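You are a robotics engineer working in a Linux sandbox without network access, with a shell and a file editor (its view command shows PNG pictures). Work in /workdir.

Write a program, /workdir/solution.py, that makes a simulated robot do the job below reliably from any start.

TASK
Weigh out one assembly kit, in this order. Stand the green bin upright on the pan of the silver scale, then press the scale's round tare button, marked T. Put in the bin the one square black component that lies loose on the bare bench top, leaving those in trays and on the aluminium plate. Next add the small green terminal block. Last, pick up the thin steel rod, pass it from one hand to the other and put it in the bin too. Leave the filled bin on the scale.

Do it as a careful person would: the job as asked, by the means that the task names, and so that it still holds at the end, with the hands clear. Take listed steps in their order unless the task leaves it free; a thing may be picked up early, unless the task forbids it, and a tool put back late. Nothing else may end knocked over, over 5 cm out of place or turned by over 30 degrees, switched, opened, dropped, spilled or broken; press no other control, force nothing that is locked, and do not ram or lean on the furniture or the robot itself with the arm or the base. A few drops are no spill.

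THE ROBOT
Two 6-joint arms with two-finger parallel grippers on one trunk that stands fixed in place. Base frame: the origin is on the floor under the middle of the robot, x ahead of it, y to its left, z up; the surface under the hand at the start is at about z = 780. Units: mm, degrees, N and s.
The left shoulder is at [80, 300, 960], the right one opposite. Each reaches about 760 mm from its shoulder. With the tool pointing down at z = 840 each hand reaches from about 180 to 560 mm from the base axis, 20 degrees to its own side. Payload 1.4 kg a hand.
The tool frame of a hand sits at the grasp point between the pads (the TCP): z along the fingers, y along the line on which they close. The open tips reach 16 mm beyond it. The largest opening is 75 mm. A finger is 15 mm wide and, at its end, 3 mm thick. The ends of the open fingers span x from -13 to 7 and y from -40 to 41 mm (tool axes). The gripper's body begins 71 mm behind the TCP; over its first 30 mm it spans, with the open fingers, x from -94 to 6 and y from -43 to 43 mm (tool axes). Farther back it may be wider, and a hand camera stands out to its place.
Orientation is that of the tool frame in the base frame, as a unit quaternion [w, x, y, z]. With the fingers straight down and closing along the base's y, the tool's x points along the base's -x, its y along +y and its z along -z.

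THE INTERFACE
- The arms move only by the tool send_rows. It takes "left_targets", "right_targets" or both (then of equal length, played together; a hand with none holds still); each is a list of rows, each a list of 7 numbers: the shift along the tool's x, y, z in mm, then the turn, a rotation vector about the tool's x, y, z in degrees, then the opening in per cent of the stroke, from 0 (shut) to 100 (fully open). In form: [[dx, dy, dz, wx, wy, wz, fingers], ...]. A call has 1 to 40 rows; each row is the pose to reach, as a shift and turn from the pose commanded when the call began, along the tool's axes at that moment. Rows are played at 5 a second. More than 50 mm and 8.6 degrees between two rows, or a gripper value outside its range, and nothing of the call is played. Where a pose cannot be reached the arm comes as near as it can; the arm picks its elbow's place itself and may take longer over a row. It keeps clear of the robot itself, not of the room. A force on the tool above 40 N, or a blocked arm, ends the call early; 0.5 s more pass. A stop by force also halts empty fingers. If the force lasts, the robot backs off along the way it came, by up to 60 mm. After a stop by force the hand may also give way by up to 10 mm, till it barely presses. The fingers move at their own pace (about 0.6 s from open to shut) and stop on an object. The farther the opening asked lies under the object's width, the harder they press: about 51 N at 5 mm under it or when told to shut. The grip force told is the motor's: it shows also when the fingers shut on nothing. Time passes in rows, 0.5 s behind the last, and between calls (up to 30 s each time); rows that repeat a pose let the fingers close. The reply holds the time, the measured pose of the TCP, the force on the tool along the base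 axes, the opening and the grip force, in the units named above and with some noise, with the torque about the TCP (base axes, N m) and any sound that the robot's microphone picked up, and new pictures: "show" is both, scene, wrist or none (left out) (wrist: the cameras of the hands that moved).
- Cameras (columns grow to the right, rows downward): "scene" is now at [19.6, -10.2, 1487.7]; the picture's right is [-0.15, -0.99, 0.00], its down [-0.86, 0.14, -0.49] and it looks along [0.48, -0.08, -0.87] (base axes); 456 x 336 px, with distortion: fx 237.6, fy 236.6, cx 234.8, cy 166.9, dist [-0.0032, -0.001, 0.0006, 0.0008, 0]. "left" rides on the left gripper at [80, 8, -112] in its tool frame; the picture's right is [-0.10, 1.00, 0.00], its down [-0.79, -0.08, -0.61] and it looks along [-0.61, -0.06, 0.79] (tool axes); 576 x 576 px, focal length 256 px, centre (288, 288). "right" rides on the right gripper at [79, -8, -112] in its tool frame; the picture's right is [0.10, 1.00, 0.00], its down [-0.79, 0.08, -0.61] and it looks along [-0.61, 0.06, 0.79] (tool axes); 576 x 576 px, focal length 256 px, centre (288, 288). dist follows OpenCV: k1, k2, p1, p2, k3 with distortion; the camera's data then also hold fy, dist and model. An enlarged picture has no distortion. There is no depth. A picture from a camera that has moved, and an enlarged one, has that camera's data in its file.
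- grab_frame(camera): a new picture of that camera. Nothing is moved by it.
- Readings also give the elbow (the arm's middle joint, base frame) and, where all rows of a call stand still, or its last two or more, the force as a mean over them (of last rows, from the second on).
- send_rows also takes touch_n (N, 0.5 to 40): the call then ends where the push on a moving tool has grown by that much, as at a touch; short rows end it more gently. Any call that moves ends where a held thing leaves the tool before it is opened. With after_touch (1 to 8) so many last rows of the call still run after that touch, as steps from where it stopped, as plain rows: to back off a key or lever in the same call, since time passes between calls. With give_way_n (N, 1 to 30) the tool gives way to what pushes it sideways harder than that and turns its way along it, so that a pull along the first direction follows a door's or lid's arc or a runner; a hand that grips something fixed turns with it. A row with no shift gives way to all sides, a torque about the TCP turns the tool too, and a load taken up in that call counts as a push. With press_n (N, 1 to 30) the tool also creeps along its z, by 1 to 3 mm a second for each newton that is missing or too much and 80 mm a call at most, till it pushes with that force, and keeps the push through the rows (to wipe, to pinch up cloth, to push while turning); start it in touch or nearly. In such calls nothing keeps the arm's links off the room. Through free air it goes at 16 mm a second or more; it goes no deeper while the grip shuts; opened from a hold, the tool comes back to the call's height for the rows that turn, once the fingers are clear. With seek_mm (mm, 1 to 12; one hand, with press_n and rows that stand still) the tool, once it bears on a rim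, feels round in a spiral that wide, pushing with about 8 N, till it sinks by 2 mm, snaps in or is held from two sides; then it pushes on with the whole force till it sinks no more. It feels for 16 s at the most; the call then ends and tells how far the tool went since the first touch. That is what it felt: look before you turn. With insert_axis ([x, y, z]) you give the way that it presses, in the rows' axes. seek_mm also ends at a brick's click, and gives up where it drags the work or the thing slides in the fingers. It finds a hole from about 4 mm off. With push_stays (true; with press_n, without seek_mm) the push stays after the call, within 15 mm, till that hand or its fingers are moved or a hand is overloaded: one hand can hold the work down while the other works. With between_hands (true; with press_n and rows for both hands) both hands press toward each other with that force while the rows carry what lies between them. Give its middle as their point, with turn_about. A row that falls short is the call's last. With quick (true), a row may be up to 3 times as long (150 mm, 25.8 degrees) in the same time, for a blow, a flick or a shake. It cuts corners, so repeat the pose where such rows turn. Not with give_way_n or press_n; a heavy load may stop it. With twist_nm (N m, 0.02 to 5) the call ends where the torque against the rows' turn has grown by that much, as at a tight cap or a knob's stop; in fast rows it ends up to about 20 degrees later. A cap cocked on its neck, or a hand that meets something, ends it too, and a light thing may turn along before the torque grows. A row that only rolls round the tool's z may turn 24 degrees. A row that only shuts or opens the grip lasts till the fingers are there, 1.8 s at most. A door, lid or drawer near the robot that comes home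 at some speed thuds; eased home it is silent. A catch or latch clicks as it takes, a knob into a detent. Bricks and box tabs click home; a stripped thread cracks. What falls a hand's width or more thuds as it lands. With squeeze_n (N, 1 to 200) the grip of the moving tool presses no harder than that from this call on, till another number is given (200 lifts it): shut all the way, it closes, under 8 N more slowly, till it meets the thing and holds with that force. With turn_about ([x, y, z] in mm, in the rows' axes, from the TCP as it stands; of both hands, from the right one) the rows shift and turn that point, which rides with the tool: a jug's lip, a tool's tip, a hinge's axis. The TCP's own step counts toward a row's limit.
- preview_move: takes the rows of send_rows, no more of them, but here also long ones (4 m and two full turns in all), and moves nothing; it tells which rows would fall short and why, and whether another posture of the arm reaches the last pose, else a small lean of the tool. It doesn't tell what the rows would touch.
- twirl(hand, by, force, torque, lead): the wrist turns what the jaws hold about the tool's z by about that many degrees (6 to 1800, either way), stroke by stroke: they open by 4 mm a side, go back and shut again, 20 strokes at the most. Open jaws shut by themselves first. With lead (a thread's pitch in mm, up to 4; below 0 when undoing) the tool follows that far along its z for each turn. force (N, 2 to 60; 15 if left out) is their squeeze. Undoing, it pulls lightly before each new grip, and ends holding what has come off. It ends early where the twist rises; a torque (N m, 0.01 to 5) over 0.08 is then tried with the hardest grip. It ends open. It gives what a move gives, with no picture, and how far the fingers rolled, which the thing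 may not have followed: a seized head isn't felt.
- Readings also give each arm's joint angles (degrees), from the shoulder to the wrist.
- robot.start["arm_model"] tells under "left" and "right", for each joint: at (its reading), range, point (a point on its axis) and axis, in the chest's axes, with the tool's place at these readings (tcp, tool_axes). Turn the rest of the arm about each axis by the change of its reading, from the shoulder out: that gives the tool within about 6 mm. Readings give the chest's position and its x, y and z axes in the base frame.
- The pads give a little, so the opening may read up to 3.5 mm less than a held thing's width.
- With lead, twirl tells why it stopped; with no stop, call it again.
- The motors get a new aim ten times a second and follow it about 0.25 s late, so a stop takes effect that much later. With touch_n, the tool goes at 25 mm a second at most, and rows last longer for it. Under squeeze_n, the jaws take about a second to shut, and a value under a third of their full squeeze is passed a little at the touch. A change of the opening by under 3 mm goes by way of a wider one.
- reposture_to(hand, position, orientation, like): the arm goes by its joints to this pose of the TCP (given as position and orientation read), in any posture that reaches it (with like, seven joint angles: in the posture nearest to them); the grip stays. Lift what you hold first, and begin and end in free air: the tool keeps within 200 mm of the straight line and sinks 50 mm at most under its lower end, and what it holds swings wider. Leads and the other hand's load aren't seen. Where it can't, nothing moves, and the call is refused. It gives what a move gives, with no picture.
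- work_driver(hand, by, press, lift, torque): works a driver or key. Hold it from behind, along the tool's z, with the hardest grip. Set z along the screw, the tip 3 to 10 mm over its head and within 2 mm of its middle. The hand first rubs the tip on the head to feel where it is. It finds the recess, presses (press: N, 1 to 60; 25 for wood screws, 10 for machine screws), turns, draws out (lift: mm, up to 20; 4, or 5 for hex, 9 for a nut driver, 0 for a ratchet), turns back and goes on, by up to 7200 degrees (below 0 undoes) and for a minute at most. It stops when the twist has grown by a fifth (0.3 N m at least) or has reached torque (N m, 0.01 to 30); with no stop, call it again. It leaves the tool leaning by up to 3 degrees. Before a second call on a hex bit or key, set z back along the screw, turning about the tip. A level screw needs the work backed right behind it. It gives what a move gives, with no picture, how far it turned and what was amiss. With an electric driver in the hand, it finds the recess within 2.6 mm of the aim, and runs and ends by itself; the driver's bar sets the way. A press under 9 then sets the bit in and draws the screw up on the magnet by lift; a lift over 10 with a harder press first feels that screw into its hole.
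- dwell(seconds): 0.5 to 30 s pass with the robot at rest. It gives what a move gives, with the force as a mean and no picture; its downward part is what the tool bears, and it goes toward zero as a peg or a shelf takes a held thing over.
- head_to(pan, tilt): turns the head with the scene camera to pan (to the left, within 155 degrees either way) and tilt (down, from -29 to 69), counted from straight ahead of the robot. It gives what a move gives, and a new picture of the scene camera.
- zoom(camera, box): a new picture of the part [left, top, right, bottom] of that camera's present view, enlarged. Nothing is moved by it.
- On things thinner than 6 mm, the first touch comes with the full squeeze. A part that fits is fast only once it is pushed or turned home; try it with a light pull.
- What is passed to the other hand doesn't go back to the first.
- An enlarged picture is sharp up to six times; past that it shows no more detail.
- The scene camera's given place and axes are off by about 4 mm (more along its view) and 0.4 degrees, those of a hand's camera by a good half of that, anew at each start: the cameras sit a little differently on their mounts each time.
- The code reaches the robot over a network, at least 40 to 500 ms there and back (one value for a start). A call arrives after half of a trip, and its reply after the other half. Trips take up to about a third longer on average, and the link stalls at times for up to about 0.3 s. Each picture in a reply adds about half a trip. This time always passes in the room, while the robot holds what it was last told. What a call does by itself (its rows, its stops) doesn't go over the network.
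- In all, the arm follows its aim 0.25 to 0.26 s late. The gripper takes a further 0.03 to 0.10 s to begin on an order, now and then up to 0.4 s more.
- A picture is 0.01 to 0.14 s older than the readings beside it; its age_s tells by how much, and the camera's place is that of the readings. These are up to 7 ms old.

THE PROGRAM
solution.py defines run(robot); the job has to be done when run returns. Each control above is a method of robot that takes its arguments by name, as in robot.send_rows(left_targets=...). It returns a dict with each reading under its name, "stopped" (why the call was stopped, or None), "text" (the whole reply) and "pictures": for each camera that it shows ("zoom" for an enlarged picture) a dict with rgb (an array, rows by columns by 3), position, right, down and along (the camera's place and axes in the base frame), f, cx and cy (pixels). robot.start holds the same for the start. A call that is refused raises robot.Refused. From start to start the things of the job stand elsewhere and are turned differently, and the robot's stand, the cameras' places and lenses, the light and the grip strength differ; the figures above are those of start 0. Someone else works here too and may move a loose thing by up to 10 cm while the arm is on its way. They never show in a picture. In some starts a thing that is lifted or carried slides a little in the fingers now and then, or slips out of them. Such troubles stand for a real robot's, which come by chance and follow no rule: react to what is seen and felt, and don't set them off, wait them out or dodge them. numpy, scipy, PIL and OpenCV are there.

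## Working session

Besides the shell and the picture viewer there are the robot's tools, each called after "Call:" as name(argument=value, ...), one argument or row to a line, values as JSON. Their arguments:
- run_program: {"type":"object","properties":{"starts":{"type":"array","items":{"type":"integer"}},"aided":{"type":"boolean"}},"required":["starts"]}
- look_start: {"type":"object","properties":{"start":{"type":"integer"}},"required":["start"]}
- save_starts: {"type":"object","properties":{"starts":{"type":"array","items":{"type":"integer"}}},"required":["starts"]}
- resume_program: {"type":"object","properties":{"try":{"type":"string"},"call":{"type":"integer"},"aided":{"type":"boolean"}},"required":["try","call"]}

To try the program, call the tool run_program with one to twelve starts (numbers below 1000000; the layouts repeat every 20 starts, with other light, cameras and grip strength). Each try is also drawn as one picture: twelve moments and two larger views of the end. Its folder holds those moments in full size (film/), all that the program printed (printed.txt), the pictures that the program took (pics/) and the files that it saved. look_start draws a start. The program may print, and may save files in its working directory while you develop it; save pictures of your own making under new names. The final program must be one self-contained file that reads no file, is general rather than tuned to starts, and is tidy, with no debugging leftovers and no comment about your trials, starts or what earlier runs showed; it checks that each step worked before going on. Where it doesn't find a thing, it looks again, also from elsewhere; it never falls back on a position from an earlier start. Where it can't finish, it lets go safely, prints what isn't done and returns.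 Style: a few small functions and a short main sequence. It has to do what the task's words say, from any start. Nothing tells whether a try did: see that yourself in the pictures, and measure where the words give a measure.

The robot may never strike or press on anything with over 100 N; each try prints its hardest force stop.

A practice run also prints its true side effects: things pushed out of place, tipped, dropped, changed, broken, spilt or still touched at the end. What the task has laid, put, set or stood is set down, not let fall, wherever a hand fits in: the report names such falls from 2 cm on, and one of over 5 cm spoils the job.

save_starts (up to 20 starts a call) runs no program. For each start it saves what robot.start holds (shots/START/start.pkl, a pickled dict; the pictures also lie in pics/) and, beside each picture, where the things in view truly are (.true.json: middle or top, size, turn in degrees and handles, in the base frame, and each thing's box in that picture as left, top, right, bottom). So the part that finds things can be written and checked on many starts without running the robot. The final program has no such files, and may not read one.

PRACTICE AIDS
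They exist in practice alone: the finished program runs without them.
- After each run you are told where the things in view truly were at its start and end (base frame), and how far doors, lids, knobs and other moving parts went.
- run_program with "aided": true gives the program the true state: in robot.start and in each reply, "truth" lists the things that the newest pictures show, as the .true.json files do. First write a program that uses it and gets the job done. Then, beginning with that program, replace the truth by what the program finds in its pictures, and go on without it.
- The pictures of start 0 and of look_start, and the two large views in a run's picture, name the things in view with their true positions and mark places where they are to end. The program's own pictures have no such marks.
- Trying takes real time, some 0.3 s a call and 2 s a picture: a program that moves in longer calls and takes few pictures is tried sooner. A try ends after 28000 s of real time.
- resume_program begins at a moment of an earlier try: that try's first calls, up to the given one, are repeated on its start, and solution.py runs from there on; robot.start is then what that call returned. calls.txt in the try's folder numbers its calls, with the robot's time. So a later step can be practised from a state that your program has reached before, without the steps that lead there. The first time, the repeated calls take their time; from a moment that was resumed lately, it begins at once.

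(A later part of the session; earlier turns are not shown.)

```bash
cd /workdir; cat > dev/pnp.py <<'E'
import json,pickle,numpy as np,itertools
from scipy.optimize import least_squares
from scipy.spatial.transform import Rotation as Ro
np.set_printoptions(precision=1,suppress=True,linewidth=200)
def corners(t):
    c=np.array(t['centre']);s=np.array(t['size'])/2
    R=Ro.from_euler('z',t['yaw'],degrees=True).as_matrix()
    return np.array([c+R@(s*np.array(k)) for k in itertools.product((-1,1),repeat=3)])
def fit(p,things,wp=0.1):
    R0=np.array([p['right'],p['down'],p['along']]).T
    H,W=p['rgb'].shape[:2]
    def res(x):
        R=Ro.from_rotvec(x[:3],degrees=True).as_matrix()@R0; o=p['position']+x[3:]
        r=list(x[3:]*wp)
        for t in things:
            if 'box' not in t: continue
            b=np.array(t['box'],float)
            if b[0]<=0 or b[1]<=0 or b[2]>=W or b[3]>=H: continue
            if t['name'] in('finished component','terminal block','steel rod','batch card'):
                q=(corners(t)-o)@R; uv=q[:,:2]/q[:,2:]*p['f']+[p['cx'],p['cy']]
                r+=list(np.r_[uv.min(0),uv.max(0)]-b)
            elif 'button' in t['name']:
                q=(np.array(t['centre'])-o)@R; uv=q[:2]/q[2]*p['f']+[p['cx'],p['cy']]
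                r+=list(uv-(b[:2]+b[2:])/2)
        return np.array(r)
    s=least_squares(res,np.zeros(6),loss='soft_l1')
    return s.x,len(s.fun)-3,np.sqrt(np.mean(s.fun**2))
if __name__=='__main__':
  for s in range(20):
    d=pickle.load(open(f'shots/{s}/start.pkl','rb'))
    for c in('right','scene'):
        th=json.load(open(f'shots/{s}/pics/000_{c}.true.json'))['things']
        x,n,e=fit(d['pictures'][c],th)
        if n>=12:
            ex=''
            if c!='scene':
                o=d['pictures'][c]['position']; t=np.array(d[c+'_position'])
                ex=Ro.from_rotvec(x[:3],degrees=True).apply(t-o)+o+x[3:]-t
            print(s,c,x,n,round(e,2),ex)
E
python3 dev/pnp.py
```

```text
0 right [-0.5 -1.7  0.2 -3.9 -1.9 -3.7] 18 2.5 [-0.7 -2.5 -1.3]
0 scene [ 0.4  0.4  0.5 -0.7 -1.9 -0.9] 14 1.68 
1 right [ 1.3  0.4 -1.4 -0.2 -0.1 -1.2] 18 0.45 [-0.7  0.6 -1.6]
1 scene [-0.2 -0.6 -0.2 -2.5  2.4 -2. ] 12 3.03 
2 right [ 1.3  3.1 -4.1 -1.9  3.3  1.8] 12 9.49 [-7.6  0.3 -2.2]
2 scene [-0.3 -0.4 -0.  -2.4 -1.1  1.7] 38 0.51 
3 scene [-0.4 -0.1 -0.2 -0.3  1.7 -3.3] 36 0.33 
4 scene [ 0.1  0.2  0.3 -1.3 -1.9  3.2] 38 0.36 
5 right [ 1.6  0.1 -2.8  1.1  3.4 -1.1] 18 0.57 [ 1.5  2.7 -0.9]
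5 scene [ 0.1 -0.2  0.1  1.4 -0.5  2.3] 18 0.3 
6 right [-0.8 -0.9  0.1 -2.   0.5 -3.1] 14 0.4 [-0.4 -0.9 -2. ]
6 scene [ 0.3 -0.1  0.5  0.5 -1.6  0.9] 12 4.29 
7 right [-0.6  1.6 -0.6 -0.5 -4.8 -0.1] 14 0.36 [-3.4 -6.7 -2.3]
8 right [-2.7  1.3  1.6  2.4 -0.2  1.6] 18 10.13 [-0.3 -3.3 -0.4]
8 scene [ 0.2  0.2  0.6 -0.3 -0.7  2.5] 12 5.68 
9 right [-1.7  0.8  1.3  3.6  2.6  2. ] 12 1.54 [1.8 1.  0.6]
9 scene [ 0.2 -0.3  0.4 -0.6 -2.1 -4.6] 26 0.46 
10 right [ 0.3 -0.6  1.4 -2.9 -4.9 -2.7] 18 2.9 [-1.9 -2.3 -1.8]
10 scene [ 0.3  0.2  0.6  4.8 -5.  -3.6] 14 6.06 
11 right [ -2.1  -5.3  -0.2 -12.3  12.1  -0.1] 12 7.6 [-2.4  7.8  7.4]
11 scene [-0.5 -0.  -0.  -3.2 -0.1  5.7] 36 0.37 
12 scene [ 0.2 -0.1 -0.  -2.9  0.2  0.1] 38 0.38 
13 right [ 0.9 -0.9 -3.2 -5.4  5.5 -3.6] 14 0.44 [-3.2  2.8 -2.2]
13 scene [-0.4  0.2 -0.2  0.6 -1.9 -0. ] 14 4.2 
14 right [ -0.5  -3.    2.  -12.8   1.5  -4.1] 18 9.9 [-7.4  3.5  0.1]
15 right [ 2.7 -0.2 -2.1 -1.2 -1.9  2.9] 12 2.15 [-0.6  0.5  3.5]
15 scene [ 0.4 -0.2  0.4  0.1 -2.8  0. ] 26 0.46 
16 scene [ 0.  -0.4  0.3 -4.6 -2.2  4.5] 32 0.43 
17 right [-0.5 -1.2  1.1 -7.4 -4.8 -0.5] 18 1.59 [-5.3 -4.1  1.2]
17 scene [-0.7  0.3  0.1  0.5 -0.4 -1.4] 12 3.29 
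18 right [ 1.9 -0.6  0.1 -5.9 -6.8 -2.7] 18 5.38 [-4.7 -2.9 -1.6]
19 right [-0.7  0.5  0.3  1.1 -5.8 -3.9] 18 2.8 [ 0.1 -6.7 -4.7]
19 scene [ 0.1  0.2  0.2  1.2 -0.8 -1. ] 14 1.9 
```

```bash
cd /workdir; cat > solution.py <<'E'
import numpy as np, pickle
from scipy.spatial.transform import Rotation as Ro
np.set_printoptions(precision=1,suppress=True,linewidth=200)
DOWN=np.diag([-1.,1,-1])
def pose(r,h):
    w,x,y,z=r[h+'_orientation']
    return np.array(r[h+'_position'],float),Ro.from_quat([x,y,z,w]).as_matrix()
def run(robot):
    cmd={h:list(pose(robot.start,h)) for h in('left','right')}
    log=[]
    def go(h,p,R=DOWN,g=100,step=30,hold=0,**kw):
        p0,R0=cmd[h]; p=np.array(p,float)
        d=R0.T@(p-p0); w=Ro.from_matrix(R0.T@R).as_rotvec(degrees=True)
        n=max(1,int(np.ceil(max(np.linalg.norm(d)/step,np.linalg.norm(w)/7))))
        rows=[[*(d*k/n),*(w*k/n),g] for k in range(1,n+1)]
        rows+=[rows[-1]]*hold
        r=robot.send_rows(**{h+'_targets':rows},**kw)
        cmd[h]=[p,R]; q,Q=pose(r,h)
        print(h,r['time_s'],'cmd',p,'err',q-p,Ro.from_matrix(Q@R.T).as_rotvec(degrees=True),'F',r[h+'_force'],'gap',r[h+'_finger_gap'],r[h+'_grip_force'],r['stopped'])
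        log.append(r)
        return r
    print([a for a in dir(robot) if not a.startswith('__')])
    r=go('left',[250,430,1000]); print(r['text']); print(r.keys())
    go('right',[250,-430,1000])
    r=robot.head_to(pan=0,tilt=62); log.append(r); print(r['text'])
    r=robot.zoom(camera='scene',box=[128,100,328,240]); log.append(r); print(r['text'],{k:(v.shape if k=='rgb' else v) for k,v in r['pictures']['zoom'].items()})
    r=robot.zoom(camera='scene',box=[210,130,290,210]); log.append(r); print({k:(v.shape if k=='rgb' else v) for k,v in r['pictures']['zoom'].items()})
    r=robot.zoom(camera='scene',box=[140,130,240,230]); log.append(r)
    r=robot.zoom(camera='scene',box=[0,0,456,336]); log.append(r); print({k:(v.shape if k=='rgb' else v) for k,v in r['pictures']['zoom'].items()})
    go('left',[260,110,900],show='wrist')
    go('left',[260,110,900],hold=3)
    go('left',[260,110,830],show='wrist')
    go('left',[260,110,830],hold=3)
    for z in range(826,780,-3): go('left',[260,110,z],g=60)
    r=robot.grab_frame(camera='left'); log.append(r)
    for z in range(787,815,3): go('left',[260,110,z],g=60)
    go('left',[260,110,830],g=60)
    for y in range(112,130,2): go('left',[260,y,830],g=60)
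    for y in range(126,108,-2): go('left',[260,y,830],g=60)
    for x in range(262,280,2): go('left',[x,110,830],g=60)
    for x in range(276,258,-2): go('left',[x,110,830],g=60)
    r=go('left',[260,110,770],g=60,step=5,touch_n=8); print(r['text'])
    go('left',[260,110,770],g=60)
    go('left',[260,110,820],g=60)
    go('right',[334,-105,900],g=0,show='wrist')
    go('right',[334,-105,845],g=0,show='wrist')
    go('right',[310,-220,845],g=60,show='wrist')
    go('right',[470,-210,845],g=60,show='wrist')
    pickle.dump(log,open('log.pkl','wb'))
E
```

```text
(no output)
```

Call:
run_program(
  starts=[0],
  aided=true,
)

```text
start 0: the program ran to its end; ended at 77 s after 82 calls; force stops 0; side effects: none; picture: runs/003_start0/film.png
truly, at the start (base frame, mm): good bin middle [400.0, 150.0, 810.0], turned -90.0 degrees; parts scale pan top [438.0, -50.0, 798.0], turned -90.0 degrees; parts scale tare button middle [334.0, -105.0, 799.0], slid to -0.0 (shut 0.0, open 2.0); finished component middle [260.0, 110.0, 783.0], turned -90.0 degrees; terminal block middle [470.0, -210.0, 787.0], turned -90.0 degrees; steel rod middle [310.0, -220.0, 783.0], turned -90.0 degrees; parts scale middle [420.0, -50.0, 789.0], turned -90.0 degrees; batch card middle [485.0, -335.0, 780.0], turned -87.0 degrees; reject bin middle [610.0, 340.0, 810.0], turned -90.0 degrees
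truly, at the end (base frame, mm): good bin middle [400.0, 150.0, 810.0], turned -90.0 degrees; parts scale pan top [438.0, -50.0, 798.0], turned -90.0 degrees; parts scale tare button middle [334.0, -105.0, 799.0], slid to -0.0 (shut 0.0, open 2.0); finished component middle [260.0, 110.0, 783.0], turned -90.0 degrees; terminal block middle [470.0, -210.0, 787.0], turned -90.0 degrees; steel rod middle [310.0, -220.0, 783.0], turned -90.0 degrees; batch card middle [485.0, -335.0, 780.0], turned -87.0 degrees; parts scale middle [420.0, -50.0, 789.0], turned -90.0 degrees; raw component middle [718.0, -167.0, 787.0], turned -83.0 degrees; first near bristle tuft middle [714.0, -306.0, 895.0], turned to 0.0 degrees (shut 0.0, open 50.0); raw component middle [718.0, -115.0, 787.0], turned -89.0 degrees; first near bristle tips middle [714.0, -306.0, 927.0], slid to -0.0 (shut 0.0, open 28.0); first left bristle tuft middle [733.0, -281.0, 896.0], turned to 0.0 degrees (shut 0.0, open 50.0); second near bristle tuft middle [714.0, -338.0, 895.0], turned to -0.0 degrees (shut 0.0, open 50.0); first left bristle tips middle [733.0, -281.0, 928.0], slid to -0.0 (shut 0.0, open 28.0); second near bristle tips middle [714.0, -338.0, 927.0], slid to -0.0 (shut 0.0, open 28.0)
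truly, parts that move: parts scale tare button slides from 0 (shut) to 2 (open) mm: -0 at the start, -0 to -0 on the way, -0 at the end; first near bristle tuft turns from 0 (shut) to 50 (open) degrees: 0 at the start, 0 to 0 on the way, 0 at the end; first near bristle tips slides from 0 (shut) to 28 (open) mm: -0 at the start, -0 to -0 on the way, -0 at the end; first left bristle tuft turns from 0 (shut) to 50 (open) degrees: 0 at the start, 0 to 0 on the way, 0 at the end; second near bristle tuft turns from 0 (shut) to 50 (open) degrees: -0 at the start, -0 to -0 on the way, -0 at the end; first left bristle tips slides from 0 (shut) to 28 (open) mm: -0 at the start, -0 to -0 on the way, -0 at the end; second near bristle tips slides from 0 (shut) to 28 (open) mm: -0 at the start, -0 to -0 on the way, -0 at the end

left 61.2 cmd [270. 110. 830.] err [ 0.2 -0.4 -1.5] [0.  0.6 0. ] F [1.7, -1.2, -0.7] gap 45.1 0.0 None
left 62.0 cmd [268. 110. 830.] err [-0.5  1.1 -2.4] [0.2 0.9 0. ] F [3.2, -2.0, -0.9] gap 45.1 0.0 None
left 63.0 cmd [266. 110. 830.] err [-1.1  0.2 -1.9] [ 0.2  0.9 -0.1] F [2.8, -1.3, -0.3] gap 45.1 0.0 None
left 63.9 cmd [264. 110. 830.] err [-1.1  0.9 -2.3] [ 0.2  0.9 -0.1] F [3.2, -1.8, -0.9] gap 45.1 0.0 None
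left 64.7 cmd [262. 110. 830.] err [ 0.   1.5 -1.9] [ 0.2  0.9 -0.1] F [3.5, -0.8, -1.2] gap 45.1 0.1 None
left 65.5 cmd [260. 110. 830.] err [-0.2  0.7 -2.4] [0.2 0.9 0. ] F [3.5, -1.0, -1.2] gap 45.1 0.0 None
left 68.0 cmd [260. 110. 770.] err [-0.5 -0.2 27.4] [-0.3  0.3  0.1] F [1.0, -0.3, 1.2] gap 45.1 0.0 stopped in row 10 (left hand): the force on the tool changed by as much as was asked; the commanded pose now lies on the row's line, as far along as the tool got
time_s: 68.0
left_position: [259.5, 109.8, 797.4]
left_orientation: [-0.003, -0.001, 1.0, -0.003]
left_force: [1.0, -0.3, 1.2]
left_ft_torque: [0.01, 0.03, -0.02]
left_finger_gap: 45.1
left_grip_force: 0.0
left_joint angles: [37.8, 22.3, 0.0, 122.9, 34.8, 89.5, 37.9]
left_elbow: [154.8, 226.0, 1203.9]
right_position: [246.0, -430.5, 1002.3]
right_orientation: [-0.003, 0.001, 1.0, -0.003]
right_force: [0.3, -0.4, -0.4]
right_ft_torque: [0.0, -0.02, 0.01]
right_finger_gap: 75.0
right_grip_force: 0.1
right_joint angles: [-29.3, -1.4, 0.0, 101.0, 80.6, 90.5, -29.2]
right_elbow: [72.0, -306.8, 1223.8]
left joints allow a turn about the tool's z of: [130.0, -80.0]
chest position: [0.1, -0.1, 959.9]
chest axes: [[1.0, 0.0, 0.0], [0.0, 1.0, 0.0], [0.0, 0.0, 1.0]]
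head pan, tilt: [0.0, 62.0]
stopped in row 10 (left hand): the force on the tool changed by as much as was asked; the commanded pose now lies on the row's line, as far along as the tool got
left 68.9 cmd [260. 110. 770.] err [-0.8 -0.4 27.3] [-0.2  0.2  0.1] F [0.3, 0.7, 1.9] gap 45.1 0.1 None
left 69.9 cmd [260. 110. 820.] err [-2.4  0.5 23.5] [0.1 0.5 0.1] F [-0.1, 0.7, -2.1] gap 45.1 0.1 None
right 72.9 cmd [ 334. -105.  900.] err [-7.6 -2.6  1.6] [0.1 0.8 0.1] F [-6.7, -4.6, -1.0] gap 0.0 39.7 None
right 74.0 cmd [ 334. -105.  845.] err [-2.2  0.8  4.4] [0.5 0.1 0. ] F [2.2, 0.7, 1.9] gap 0.0 39.4 None
right 75.5 cmd [ 310. -220.  845.] err [-4.9  1.  -1.3] [-0.3  0.8 -0.2] F [4.7, 1.9, -2.2] gap 44.9 0.1 None
right 77.3 cmd [ 470. -210.  845.] err [-5.5 -1.   3.7] [-0.1 -0.1 -0.2] F [-10.2, -1.0, -1.1] gap 44.9 0.2 None
```

```bash
cd /workdir; ls runs/003_start0 runs/003_start0/pics; grep -v -E '^(left_|right_|chest|time_s|head)' runs/003_start0/printed.txt | head -75 | cut -c1-600
```

```text
runs/003_start0:
calls.txt
film
film.png
log.pkl
pics
printed.txt
solution.py

runs/003_start0/pics:
000_left.json
000_left.png
000_right.json
000_right.png
000_scene.json
000_scene.png
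003_scene.json
003_scene.png
004_zoom.json
004_zoom.png
005_zoom.json
005_zoom.png
006_zoom.json
006_zoom.png
007_zoom.json
007_zoom.png
008_left.json
008_left.png
011_left.json
011_left.png
031_left.json
031_left.png
090_right.json
090_right.png
092_right.json
092_right.png
093_right.json
093_right.png
094_right.json
094_right.png
['Refused', '_answer', '_n', 'start']
left 1.6 cmd [ 250.  430. 1000.] err [ 0.3 -0.1  0. ] [-0.2  0.1  0.3] F [3.9, 1.4, 1.9] gap 75.0 0.1 None
left joints allow a turn about the tool's z of: [90.0, -160.0]
dict_keys(['stopped', 'text', 'time_s', 'left_position', 'left_orientation', 'left_force', 'left_ft_torque', 'left_finger_gap', 'left_grip_force', 'left_joint angles', 'left_elbow', 'right_position', 'right_orientation', 'right_force', 'right_ft_torque', 'right_finger_gap', 'right_grip_force', 'right_joint angles', 'right_elbow', "left joints allow a turn about the tool's z of", 'chest position', 'chest axes', 'head pan, tilt', 'truth', 'pictures'])
right 4.0 cmd [ 250. -430. 1000.] err [-5.   0.5  1.6] [-0.2  0.6 -0.2] F [-3.1, 1.4, -2.3] gap 75.0 0.0 None
2.28 times; it has an f, cx and cy of its own {'position': array([  18.9,   -0. , 1486.2]), 'right': array([-0., -1.,  0.]), 'down': array([-0.9,  0. , -0.5]), 'along': array([ 0.5,  0. , -0.9]), 'f': 541.0, 'cx': 243.7, 'cy': 159.9, 'age_s': 0.025, 'rgb': (334, 456, 3)}
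{'position': array([  18.9,   -0. , 1486.2]), 'right': array([ 0., -1.,  0.]), 'down': array([-0.9,  0. , -0.5]), 'along': array([ 0.5,  0. , -0.9]), 'f': 988.2, 'cx': 164.8, 'cy': 154.0, 'age_s': 0.017, 'rgb': (334, 456, 3)}
{'position': array([  18.9,   -0. , 1486.2]), 'right': array([ 0., -1.,  0.]), 'down': array([-0.9,  0. , -0.5]), 'along': array([ 0.5,  0. , -0.9]), 'f': 233.2, 'cx': 233.0, 'cy': 166.2, 'age_s': 0.037, 'rgb': (334, 456, 3)}
left 8.9 cmd [260. 110. 900.] err [-4.5  1.1  0. ] [-0.3  0.3  0.1] F [-3.3, 3.2, -0.7] gap 75.0 0.1 None
left 10.4 cmd [260. 110. 900.] err [-4.4  1.   0.1] [-0.3  0.3  0.1] F [-2.1, 2.8, -1.9] gap 75.0 0.1 None
left 11.6 cmd [260. 110. 830.] err [-0.4 -2.1  4.3] [-0.8 -0.3  0.1] F [0.0, -0.3, 2.6] gap 75.0 0.1 None
left 13.1 cmd [260. 110. 830.] err [-0.6 -2.1  4.3] [-0.7 -0.2  0.1] F [0.5, -0.2, 2.3] gap 75.0 0.0 None
left 14.4 cmd [260. 110. 826.] err [-0.3 -1.   3.6] [-0.3 -0.3  0.1] F [0.1, 1.8, 2.1] gap 45.1 0.0 None
left 15.2 cmd [260. 110. 823.] err [ 0.2 -1.5  3.6] [-0.3 -0.3  0.1] F [0.2, 1.0, 1.5] gap 45.1 0.0 None
left 16.1 cmd [260. 110. 820.] err [ 0.5 -1.5  3.5] [-0.3 -0.3  0.1] F [-0.1, -0.1, 1.4] gap 45.1 0.1 None
left 16.9 cmd [260. 110. 817.] err [ 1.  -1.3  3.8] [-0.3 -0.3  0.2] F [-0.6, 0.5, 2.9] gap 45.1 0.1 None
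left 17.7 cmd [260. 110. 814.] err [ 0.8 -1.8  3.7] [-0.2 -0.5  0.1] F [0.8, 0.8, 1.9] gap 45.1 0.1 None
left 18.6 cmd [260. 110. 811.] err [ 0.8 -1.1  2.3] [-0.3 -0.2  0.2] F [-3.8, 2.0, 2.0] gap 45.1 0.1 None
left 19.4 cmd [260. 110. 808.] err [ 1.1 -1.7  2.5] [-0.2 -0.1  0.2] F [0.5, 0.1, 1.2] gap 45.1 0.1 None
left 20.2 cmd [260. 110. 805.] err [ 1.5 -2.2  2.8] [-0.2 -0.1  0.1] F [0.5, 0.1, 1.2] gap 45.1 0.1 None
left 21.1 cmd [260. 110. 802.] err [ 2.  -2.   3.1] [-0.2 -0.2  0.2] F [-0.7, -0.5, 1.2] gap 45.1 0.1 None
left 21.9 cmd [260. 110. 799.] err [ 1.7 -2.1  2.8] [-0.2 -0.1  0.2] F [-0.2, 0.2, 1.5] gap 45.1 0.0 None
left 22.7 cmd [260. 110. 796.] err [ 1.8 -1.8  2.8] [-0.2 -0.1  0.2] F [0.9, -0.1, 1.5] gap 45.1 0.0 None
left 23.5 cmd [260. 110. 793.] err [ 2.1 -2.1  4.1] [-0.3 -0.2  0.2] F [-0.3, -0.2, 4.7] gap 44.9 0.0 None
left 24.3 cmd [260. 110. 790.] err [ 2.  -2.3  7. ] [-0.3 -0.2  0.2] F [0.1, 0.6, 5.7] gap 44.9 0.1 None
left 25.1 cmd [260. 110. 787.] err [ 2.1 -2.2  9.8] [-0.3 -0.2  0.1] F [-0.9, 0.1, 8.9] gap 44.9 0.0 None
left 25.9 cmd [260. 110. 784.] err [ 2.2 -2.2 12.6] [-0.3 -0.1  0.1] F [-0.1, 0.8, 9.6] gap 44.9 0.1 None
left 26.8 cmd [260. 110. 781.] err [ 2.2 -2.2 15.3] [-0.5 -0.1  0.1] F [0.0, -0.3, 12.6] gap 44.9 0.1 None
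left 27.8 cmd [260. 110. 787.] err [ 2.  -2.4  9.6] [-0.6 -0.1  0. ] F [1.0, -0.9, 7.3] gap 44.9 0.0 None
left 28.6 cmd [260. 110. 790.] err [ 2.2 -2.2  6.8] [-0.6 -0.1  0. ] F [0.9, -0.7, 5.2] gap 44.9 0.0 None
left 29.4 cmd [260. 110. 793.] err [ 1.9 -2.3  4.1] [-0.6  0.   0. ] F [0.4, -0.9, 4.4] gap 44.9 0.0 None
left 30.3 cmd [260. 110. 796.] err [ 1.6 -2.3  1.4] [-0.5  0.   0. ] F [1.1, -0.3, -0.3] gap 45.1 0.1 None
left 31.1 cmd [260. 110. 799.] err [ 1.  -1.6 -1.3] [-0.5  0.2  0. ] F [0.9, -0.6, -1.8] gap 45.1 0.0 None
left 31.9 cmd [260. 110. 802.] err [-1.9  1.  -3.6] [0.2 0.9 0. ] F [0.3, 0.9, -1.9] gap 45.1 0.1 None
left 32.7 cmd [260. 110. 805.] err [-3.2  1.2 -4.6] [ 0.2  0.9 -0.1] F [0.3, 0.5, -2.8] gap 45.1 0.0 None
left 33.5 cmd [260. 110. 808.] err [-3.   0.7 -4.4] [0.2 0.9 0. ] F [-0.4, 0.1, -2.1] gap 45.1 0.1 None
left 34.4 cmd [260. 110. 811.] err [-3.3  1.5 -4.4] [0.2 0.9 0. ] F [0.5, -0.1, -3.1] gap 45.1 0.0 None
left 35.2 cmd [260. 110. 814.] err [-3.4  1.6 -5.3] [0.2 0.9 0. ] F [0.5, 0.6, -1.5] gap 45.1 0.1 None
left 36.0 cmd [260. 110. 830.] err [-3.5  1.  -4.9] [0.2 0.9 0. ] F [0.9, 0.7, -1.6] gap 45.1 0.0 None
left 36.8 cmd [260. 112. 830.] err [-2.6  0.1 -4. ] [0.1 0.8 0.2] F [2.3, -2.8, -2.8] gap 45.1 0.1 None
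left 37.6 cmd [260. 114. 830.] err [-2.  -1.9 -3.6] [0.  0.7 0.2] F [1.1, -1.7, -0.8] gap 45.1 0.1 None
left 38.4 cmd [260. 116. 830.] err [-0.2 -2.7 -2.3] [-0.1  0.5  0.1] F [2.9, -1.9, -1.2] gap 45.1 0.0 None
left 39.2 cmd [260. 118. 830.] err [-0.4 -3.1 -1.8] [-0.2  0.3  0.1] F [3.0, -3.3, -0.4] gap 45.1 0.0 None
left 40.0 cmd [260. 120. 830.] err [-1.5 -2.6 -2.5] [0.  0.7 0.1] F [1.9, -3.5, -1.9] gap 45.1 0.1 None
left 40.9 cmd [260. 122. 830.] err [-0.5 -3.  -2. ] [0.  0.6 0.1] F [3.0, -3.6, -2.0] gap 45.1 0.1 None
left 41.7 cmd [260. 124. 830.] err [ 0.  -2.5 -1.7] [-0.1  0.6  0.2] F [1.6, -2.8, -1.0] gap 45.1 0.2 None
left 42.5 cmd [260. 126. 830.] err [-1.2 -1.9 -1.9] [0.1 0.7 0.2] F [1.4, -1.5, -1.2] gap 45.1 0.0 None
left 43.3 cmd [260. 128. 830.] err [-1.6 -1.7 -2. ] [0.1 0.8 0.1] F [0.8, -1.7, -2.2] gap 45.1 0.0 None
left 44.1 cmd [260. 126. 830.] err [-1.9 -0.1 -2.1] [0.1 0.8 0.1] F [0.5, -1.1, 0.0] gap 45.1 0.0 None
left 45.0 cmd [260. 124. 830.] err [-2.4  1.3 -2.3] [ 0.1  0.8 -0.1] F [-2.4, 3.6, -0.8] gap 45.1 0.0 None
left 45.8 cmd [260. 122. 830.] err [-2.2  2.6 -1.9] [0.1 0.8 0. ] F [-1.5, 2.1, -1.0] gap 45.1 0.1 None
left 46.6 cmd [260. 120. 830.] err [-0.4  1.3 -0.5] [-0.2  0.3  0. ] F [-0.3, 1.9, 1.0] gap 45.1 0.1 None
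left 47.4 cmd [260. 118. 830.] err [-0.8  1.5 -0.2] [-0.3  0.3  0. ] F [-2.2, 3.2, 0.3] gap 45.1 0.2 None
left 48.2 cmd [260. 116. 830.] err [-0.6  0.3  0.2] [-0.3  0.1 -0.1] F [-3.5, 3.3, 0.8] gap 45.1 0.0 None
left 49.0 cmd [260. 114. 830.] err [-0.3  0.7  0. ] [-0.3  0.1 -0.1] F [-2.2, 2.9, 1.3] gap 45.1 0.1 None
left 49.8 cmd [260. 112. 830.] err [0.2 0.1 0.1] [-0.3  0.1 -0.1] F [-1.9, 3.1, 0.8] gap 45.1 0.0 None
left 50.7 cmd [260. 110. 830.] err [-0.3  0.2  0.9] [-0.3  0.1  0. ] F [-2.6, 2.7, 0.3] gap 45.1 0.1 None
left 51.5 cmd [262. 110. 830.] err [-0.6 -0.3  0.6] [-0.5  0.   0.1] F [-3.0, 2.8, 0.2] gap 45.1 0.1 None
left 52.3 cmd [264. 110. 830.] err [-1.1 -0.9  0.4] [-0.5  0.1  0.2] F [-3.3, 2.3, 1.6] gap 45.1 0.1 None
left 53.1 cmd [266. 110. 830.] err [-1.4 -1.6  0.3] [-0.5  0.   0.1] F [-3.0, 1.7, -0.5] gap 45.1 0.1 None
left 53.9 cmd [268. 110. 830.] err [-2.2 -1.5  0.2] [-0.5  0.1  0.1] F [-3.0, 1.1, 0.0] gap 45.1 0.1 None
left 54.7 cmd [270. 110. 830.] err [-1.3 -1.3  0.9] [-0.5  0.1  0.1] F [-2.8, 1.4, 0.5] gap 45.1 0.1 None
left 55.5 cmd [272. 110. 830.] err [-2.4 -1.2  0.7] [-0.5  0.1  0.1] F [-3.3, 1.5, 1.2] gap 45.1 0.0 None
left 56.4 cmd [274. 110. 830.] err [-1.7 -1.2  0.8] [-0.5  0.   0.1] F [-2.7, 1.5, -1.0] gap 45.1 0.2 None
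left 57.2 cmd [276. 110. 830.] err [-2.1 -1.2  0.8] [-0.5  0.1  0.1] F [-2.9, 1.4, -0.7] gap 45.1 0.0 None
left 58.0 cmd [278. 110. 830.] err [-1.8 -0.8  0.9] [-0.5  0.1  0.2] F [-3.0, 1.8, 0.2] gap 45.1 0.0 None
left 58.8 cmd [276. 110. 830.] err [ 0.1 -1.1  0.9] [-0.5  0.   0.1] F [0.4, 1.0, 0.4] gap 45.1 0.0 None
left 59.6 cmd [274. 110. 830.] err [ 1.8 -1.7  0.6] [-0.5  0.   0. ] F [0.2, -1.1, 1.0] gap 45.1 0.2 None
left 60.4 cmd [272. 110. 830.] err [ 0.2 -0.3 -0.8] [-0.1  0.5  0. ] F [4.9, -0.6, -0.4] gap 45.1 0.0 None
left 61.2 cmd [270. 110. 830.] err [ 0.2 -0.4 -1.5] [0.  0.6 0. ] F [1.7, -1.2, -0.7] gap 45.1 0.0 None
left 62.0 cmd [268. 110. 830.] err [-0.5  1.1 -2.4] [0.2 0.9 0. ] F [3.2, -2.0, -0.9] gap 45.1 0.0 None
left 63.0 cmd [266. 110. 830.] err [-1.1  0.2 -1.9] [ 0.2  0.9 -0.1] F [2.8, -1.3, -0.3] gap 45.1 0.0 None
left 63.9 cmd [264. 110. 830.] err [-1.1  0.9 -2.3] [ 0.2  0.9 -0.1] F [3.2, -1.8, -0.9] gap 45.1 0.0 None
left 64.7 cmd [262. 110. 830.] err [ 0.   1.5 -1.9] [ 0.2  0.9 -0.1] F [3.5, -0.8, -1.2] gap 45.1 0.1 None
left 65.5 cmd [260. 110. 830.] err [-0.2  0.7 -2.4] [0.2 0.9 0. ] F [3.5, -1.0, -1.2] gap 45.1 0.0 None
```

```bash
cd /workdir; cat > dev/mont.py <<'E'
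import sys
from PIL import Image, ImageDraw
def mont(files,out,cols,scale=1.0):
    ims=[Image.open(f).convert('RGB') if isinstance(f,str) else Image.fromarray(f) for f in files]
    ims=[i.resize((int(i.width*scale),int(i.height*scale)),Image.LANCZOS) for i in ims]
    w=max(i.width for i in ims);h=max(i.height for i in ims)
    W=Image.new('RGB',(w*cols,h*((len(ims)+cols-1)//cols)))
    for k,i in enumerate(ims):
        if isinstance(files[k],str): ImageDraw.Draw(i).text((2,2),files[k].split('/')[-1],fill=(255,255,0))
        W.paste(i,(w*(k%cols),h*(k//cols)))
    W.save(out)
if __name__=='__main__': mont(sys.argv[3:],'/workdir/dev/m.png',int(sys.argv[1]),float(sys.argv[2]))
E
cd runs/003_start0/pics; python3 /workdir/dev/mont.py 3 1 004_zoom.png 005_zoom.png 006_zoom.png 008_left.png 011_left.png 031_left.png 092_right.png 093_right.png 094_right.png; head -12 ../calls.txt | cut -c1-200
```

```text
1 1.6 s send_rows
2 4.0 s send_rows
3 5.2 s head_to
4 5.4 s zoom
5 5.5 s zoom
6 5.7 s zoom
7 5.9 s zoom
8 8.9 s send_rows
9 10.4 s send_rows
10 11.6 s send_rows
11 13.1 s send_rows
12 14.4 s send_rows
```

View /workdir/dev/m.png

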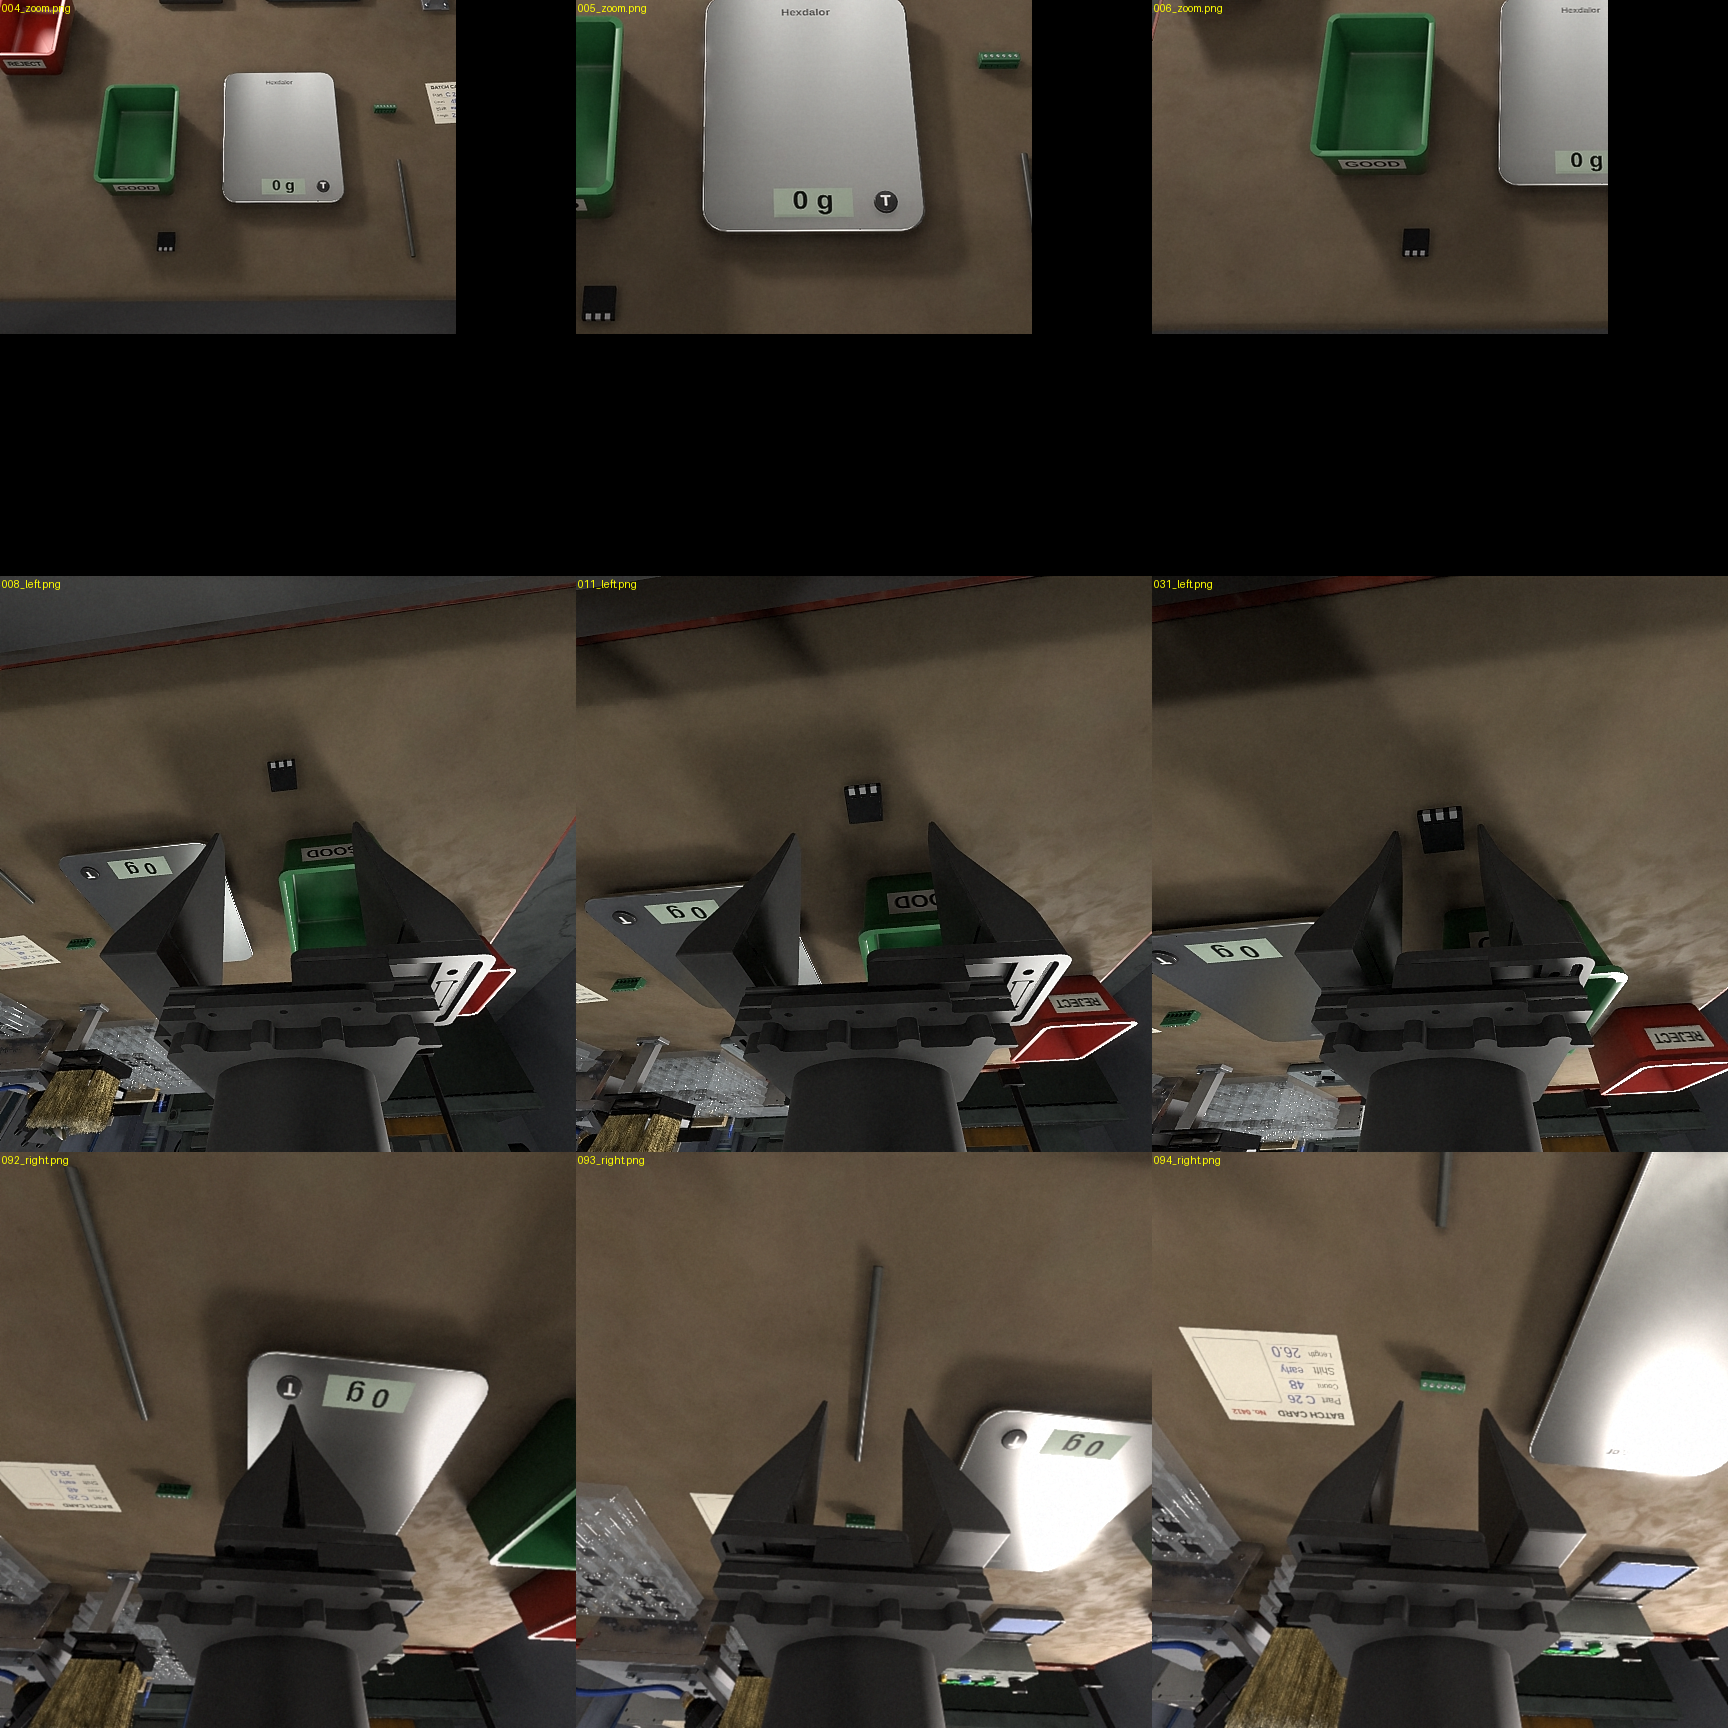

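```bash
cd /workdir; cat > dev/head.py <<'E'
import numpy as np, pickle
from scipy.spatial.transform import Rotation as Ro
np.set_printoptions(precision=1,suppress=True,linewidth=200)
DOWN=np.diag([-1.,1,-1])
def rot(ax,a): return Ro.from_euler(ax,a,degrees=True).as_matrix()
def att(yaw=0,pitch=0,roll=0): return rot('z',yaw)@rot('x',roll)@rot('y',-pitch)@DOWN
def pose(r,h):
    w,x,y,z=r[h+'_orientation']
    return np.array(r[h+'_position'],float),Ro.from_quat([x,y,z,w]).as_matrix()
def proj(p,X):
    q=(np.array(X,float)-p['position'])@np.array([p['right'],p['down'],p['along']]).T
    return q[...,:2]/q[...,2:]*p['f']+[p['cx'],p['cy']]
def run(robot):
    cmd={h:list(pose(robot.start,h)) for h in('left','right')}
    log=[]
    def go(h,p,R=DOWN,g=100,step=30,hold=0,**kw):
        p0,R0=cmd[h]; p=np.array(p,float)
        d=R0.T@(p-p0); w=Ro.from_matrix(R0.T@R).as_rotvec(degrees=True)
        n=max(1,int(np.ceil(max(np.linalg.norm(d)/step,np.linalg.norm(w)/7))))
        rows=[[*(d*k/n),*(w*k/n),g] for k in range(1,n+1)]
        rows+=[rows[-1]]*hold
        r=robot.send_rows(**{h+'_targets':rows},**kw)
        cmd[h]=[p,R]; q,Q=pose(r,h)
        print(h,r['time_s'],'cmd',p,'err',q-p,Ro.from_matrix(Q@R.T).as_rotvec(degrees=True),'F',r[h+'_force'],'gap',r[h+'_finger_gap'],r[h+'_grip_force'],r['stopped'],r[h+'_joint angles'],r['text'].split('head pan')[1].split('\n')[1:])
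        log.append(r)
        return r
    def zoom(sc,X,w,cam='scene'):
        u,v=proj(sc,X); h=w*sc['rgb'].shape[0]/sc['rgb'].shape[1]
        r=robot.zoom(camera=cam,box=[u-w/2,v-h/2,u+w/2,v+h/2]); log.append(r); return r
    try: body(robot,go,zoom,log,cmd)
    finally: pickle.dump(log,open('log.pkl','wb'))
E
cat dev/head.py > solution.py; cat >> solution.py <<'E'
def body(robot,go,zoom,log,cmd):
    go('left',[250,430,1000]); go('right',[250,-430,1000])
    sc=robot.head_to(pan=0,tilt=55)['pictures']['scene']
    zoom(sc,[400,150,820],76)
    zoom(sc,[400,-50,798],76)
    zoom(sc,[400,-210,783],76)
    # tool x towards the camera
    go('left',[450,200,1000],att(0,60))
    go('left',[520,0,1100],att(-20,125),g=0); zoom(sc,[470,10,1050],130)
    go('left',[520,0,1100],att(-20,125),g=100,hold=3); zoom(sc,[470,10,1050],130)
    go('left',[450,100,1000],att(-40,60))
    go('left',[400,-60,1000],att(-90,80),g=0)
    v=np.array([400,0,1000])-sc['position']; v/=np.linalg.norm(v)
    z=np.array([0,-1,0.]); y=v; R=np.array([np.cross(y,z),y,z]).T
    go('left',[400,-60,1000],R,g=0); zoom(sc,[400,10,1000],130);  zoom(sc,[400,-50,1000],50)
E
```

```text
(no output)
```

Call:
run_program(
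  starts=[0],
  aided=true,
)

```text
start 0: the program ran to its end; ended at 21 s after 16 calls; force stops 0; side effects: none; picture: runs/004_start0/film.png
truly, at the start (base frame, mm): good bin middle [400.0, 150.0, 810.0], turned -90.0 degrees; parts scale pan top [438.0, -50.0, 798.0], turned -90.0 degrees; parts scale tare button middle [334.0, -105.0, 799.0], slid to -0.0 (shut 0.0, open 2.0); finished component middle [260.0, 110.0, 783.0], turned -90.0 degrees; terminal block middle [470.0, -210.0, 787.0], turned -90.0 degrees; steel rod middle [310.0, -220.0, 783.0], turned -90.0 degrees; parts scale middle [420.0, -50.0, 789.0], turned -90.0 degrees; batch card middle [485.0, -335.0, 780.0], turned -87.0 degrees; reject bin middle [610.0, 340.0, 810.0], turned -90.0 degrees
truly, at the end (base frame, mm): good bin middle [400.0, 150.0, 810.0], turned -90.0 degrees; parts scale pan top [438.0, -50.0, 798.0], turned -90.0 degrees; parts scale tare button middle [334.0, -105.0, 799.0], slid to -0.0 (shut 0.0, open 2.0); finished component middle [260.0, 110.0, 783.0], turned -90.0 degrees; terminal block middle [470.0, -210.0, 787.0], turned -90.0 degrees; steel rod middle [310.0, -220.0, 783.0], turned -90.0 degrees; parts scale middle [420.0, -50.0, 789.0], turned -90.0 degrees; batch card middle [485.0, -335.0, 780.0], turned -87.0 degrees; finished component middle [565.0, -541.0, 790.0], turned -89.0 degrees; raw component middle [718.0, -63.0, 787.0], turned -83.0 degrees; upper front blister tray middle [586.0, -541.0, 805.0], turned -90.0 degrees; raw component middle [718.0, -115.0, 787.0], turned -89.0 degrees; finished component middle [608.0, -475.0, 807.0], turned -89.0 degrees; blister tray middle [586.0, -541.0, 788.0],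 turned -90.0 degrees; raw component middle [718.0, -167.0, 787.0], turned -83.0 degrees; finished component middle [608.0, -541.0, 807.0], turned -88.0 degrees
truly, parts that move: parts scale tare button slides from 0 (shut) to 2 (open) mm: -0 at the start, -0 to -0 on the way, -0 at the end; first left bristle tips slides from 0 (shut) to 28 (open) mm: -0 at the start, -0 to -0 on the way, -0 at the end
left 1.6 cmd [ 250.  430. 1000.] err [ 0.5 -0.4 -0.4] [-0.2  0.1  0.2] F [2.4, 0.9, 0.4] gap 75.0 0.1 None [-29.0, -0.6, 0.0, 100.8, 80.0, 89.9, -28.8] []
right 4.0 cmd [ 250. -430. 1000.] err [-5.3  0.1  1.9] [-0.3  0.6 -0.2] F [-3.5, 1.7, -2.4] gap 75.0 0.0 None [-29.2, -1.5, 0.0, 101.2, 80.7, 90.6, -29.0] []
left 8.6 cmd [ 450.  200. 1000.] err [-1.2 -0.2  2.3] [ 0.  -0.  -0.3] F [-3.5, 2.9, 0.3] gap 75.0 0.0 None [20.5, -9.5, 0.0, 126.6, 4.6, 107.5, 10.5] []
left 11.0 cmd [ 520.    0. 1100.] err [ -9.6  29.6 -11.9] [1.5 9.1 2.6] F [-4.3, 4.7, 2.4] gap 0.0 39.4 None [37.5, 23.1, 0.0, 126.8, -87.4, 108.8, -7.8] []
left 13.0 cmd [ 520.    0. 1100.] err [ -9.3  29.1 -11.6] [1.4 8.9 2.5] F [-1.5, 1.1, 0.5] gap 75.0 0.1 None [37.4, 23.3, 0.0, 126.7, -87.5, 108.5, -7.8] []
left 15.7 cmd [ 450.  100. 1000.] err [-27.3  26.7   1.7] [1.4 8.6 2.4] F [-4.5, 0.2, -2.9] gap 75.0 0.0 None [19.6, -5.1, 0.0, 117.6, 17.0, 73.6, -7.7] []
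left 17.9 cmd [ 400.  -60. 1000.] err [-20.4  26.8   4.1] [2.  8.9 2.8] F [-6.0, 2.5, -0.2] gap 0.0 38.6 None [29.0, 11.8, 0.0, 117.4, -16.2, 32.3, -10.7] []
left 20.1 cmd [ 400.  -60. 1000.] err [-21.2  22.2  10.2] [1.5 8.  2. ] F [-0.6, -0.6, 0.9] gap 0.0 38.6 None [25.9, 23.2, 0.0, 120.5, -50.1, 27.8, 57.7] []
```

```bash
cd /workdir/runs/004_start0/pics; python3 /workdir/dev/mont.py 3 1.3 *zoom.png
```

```text
(no output)
```

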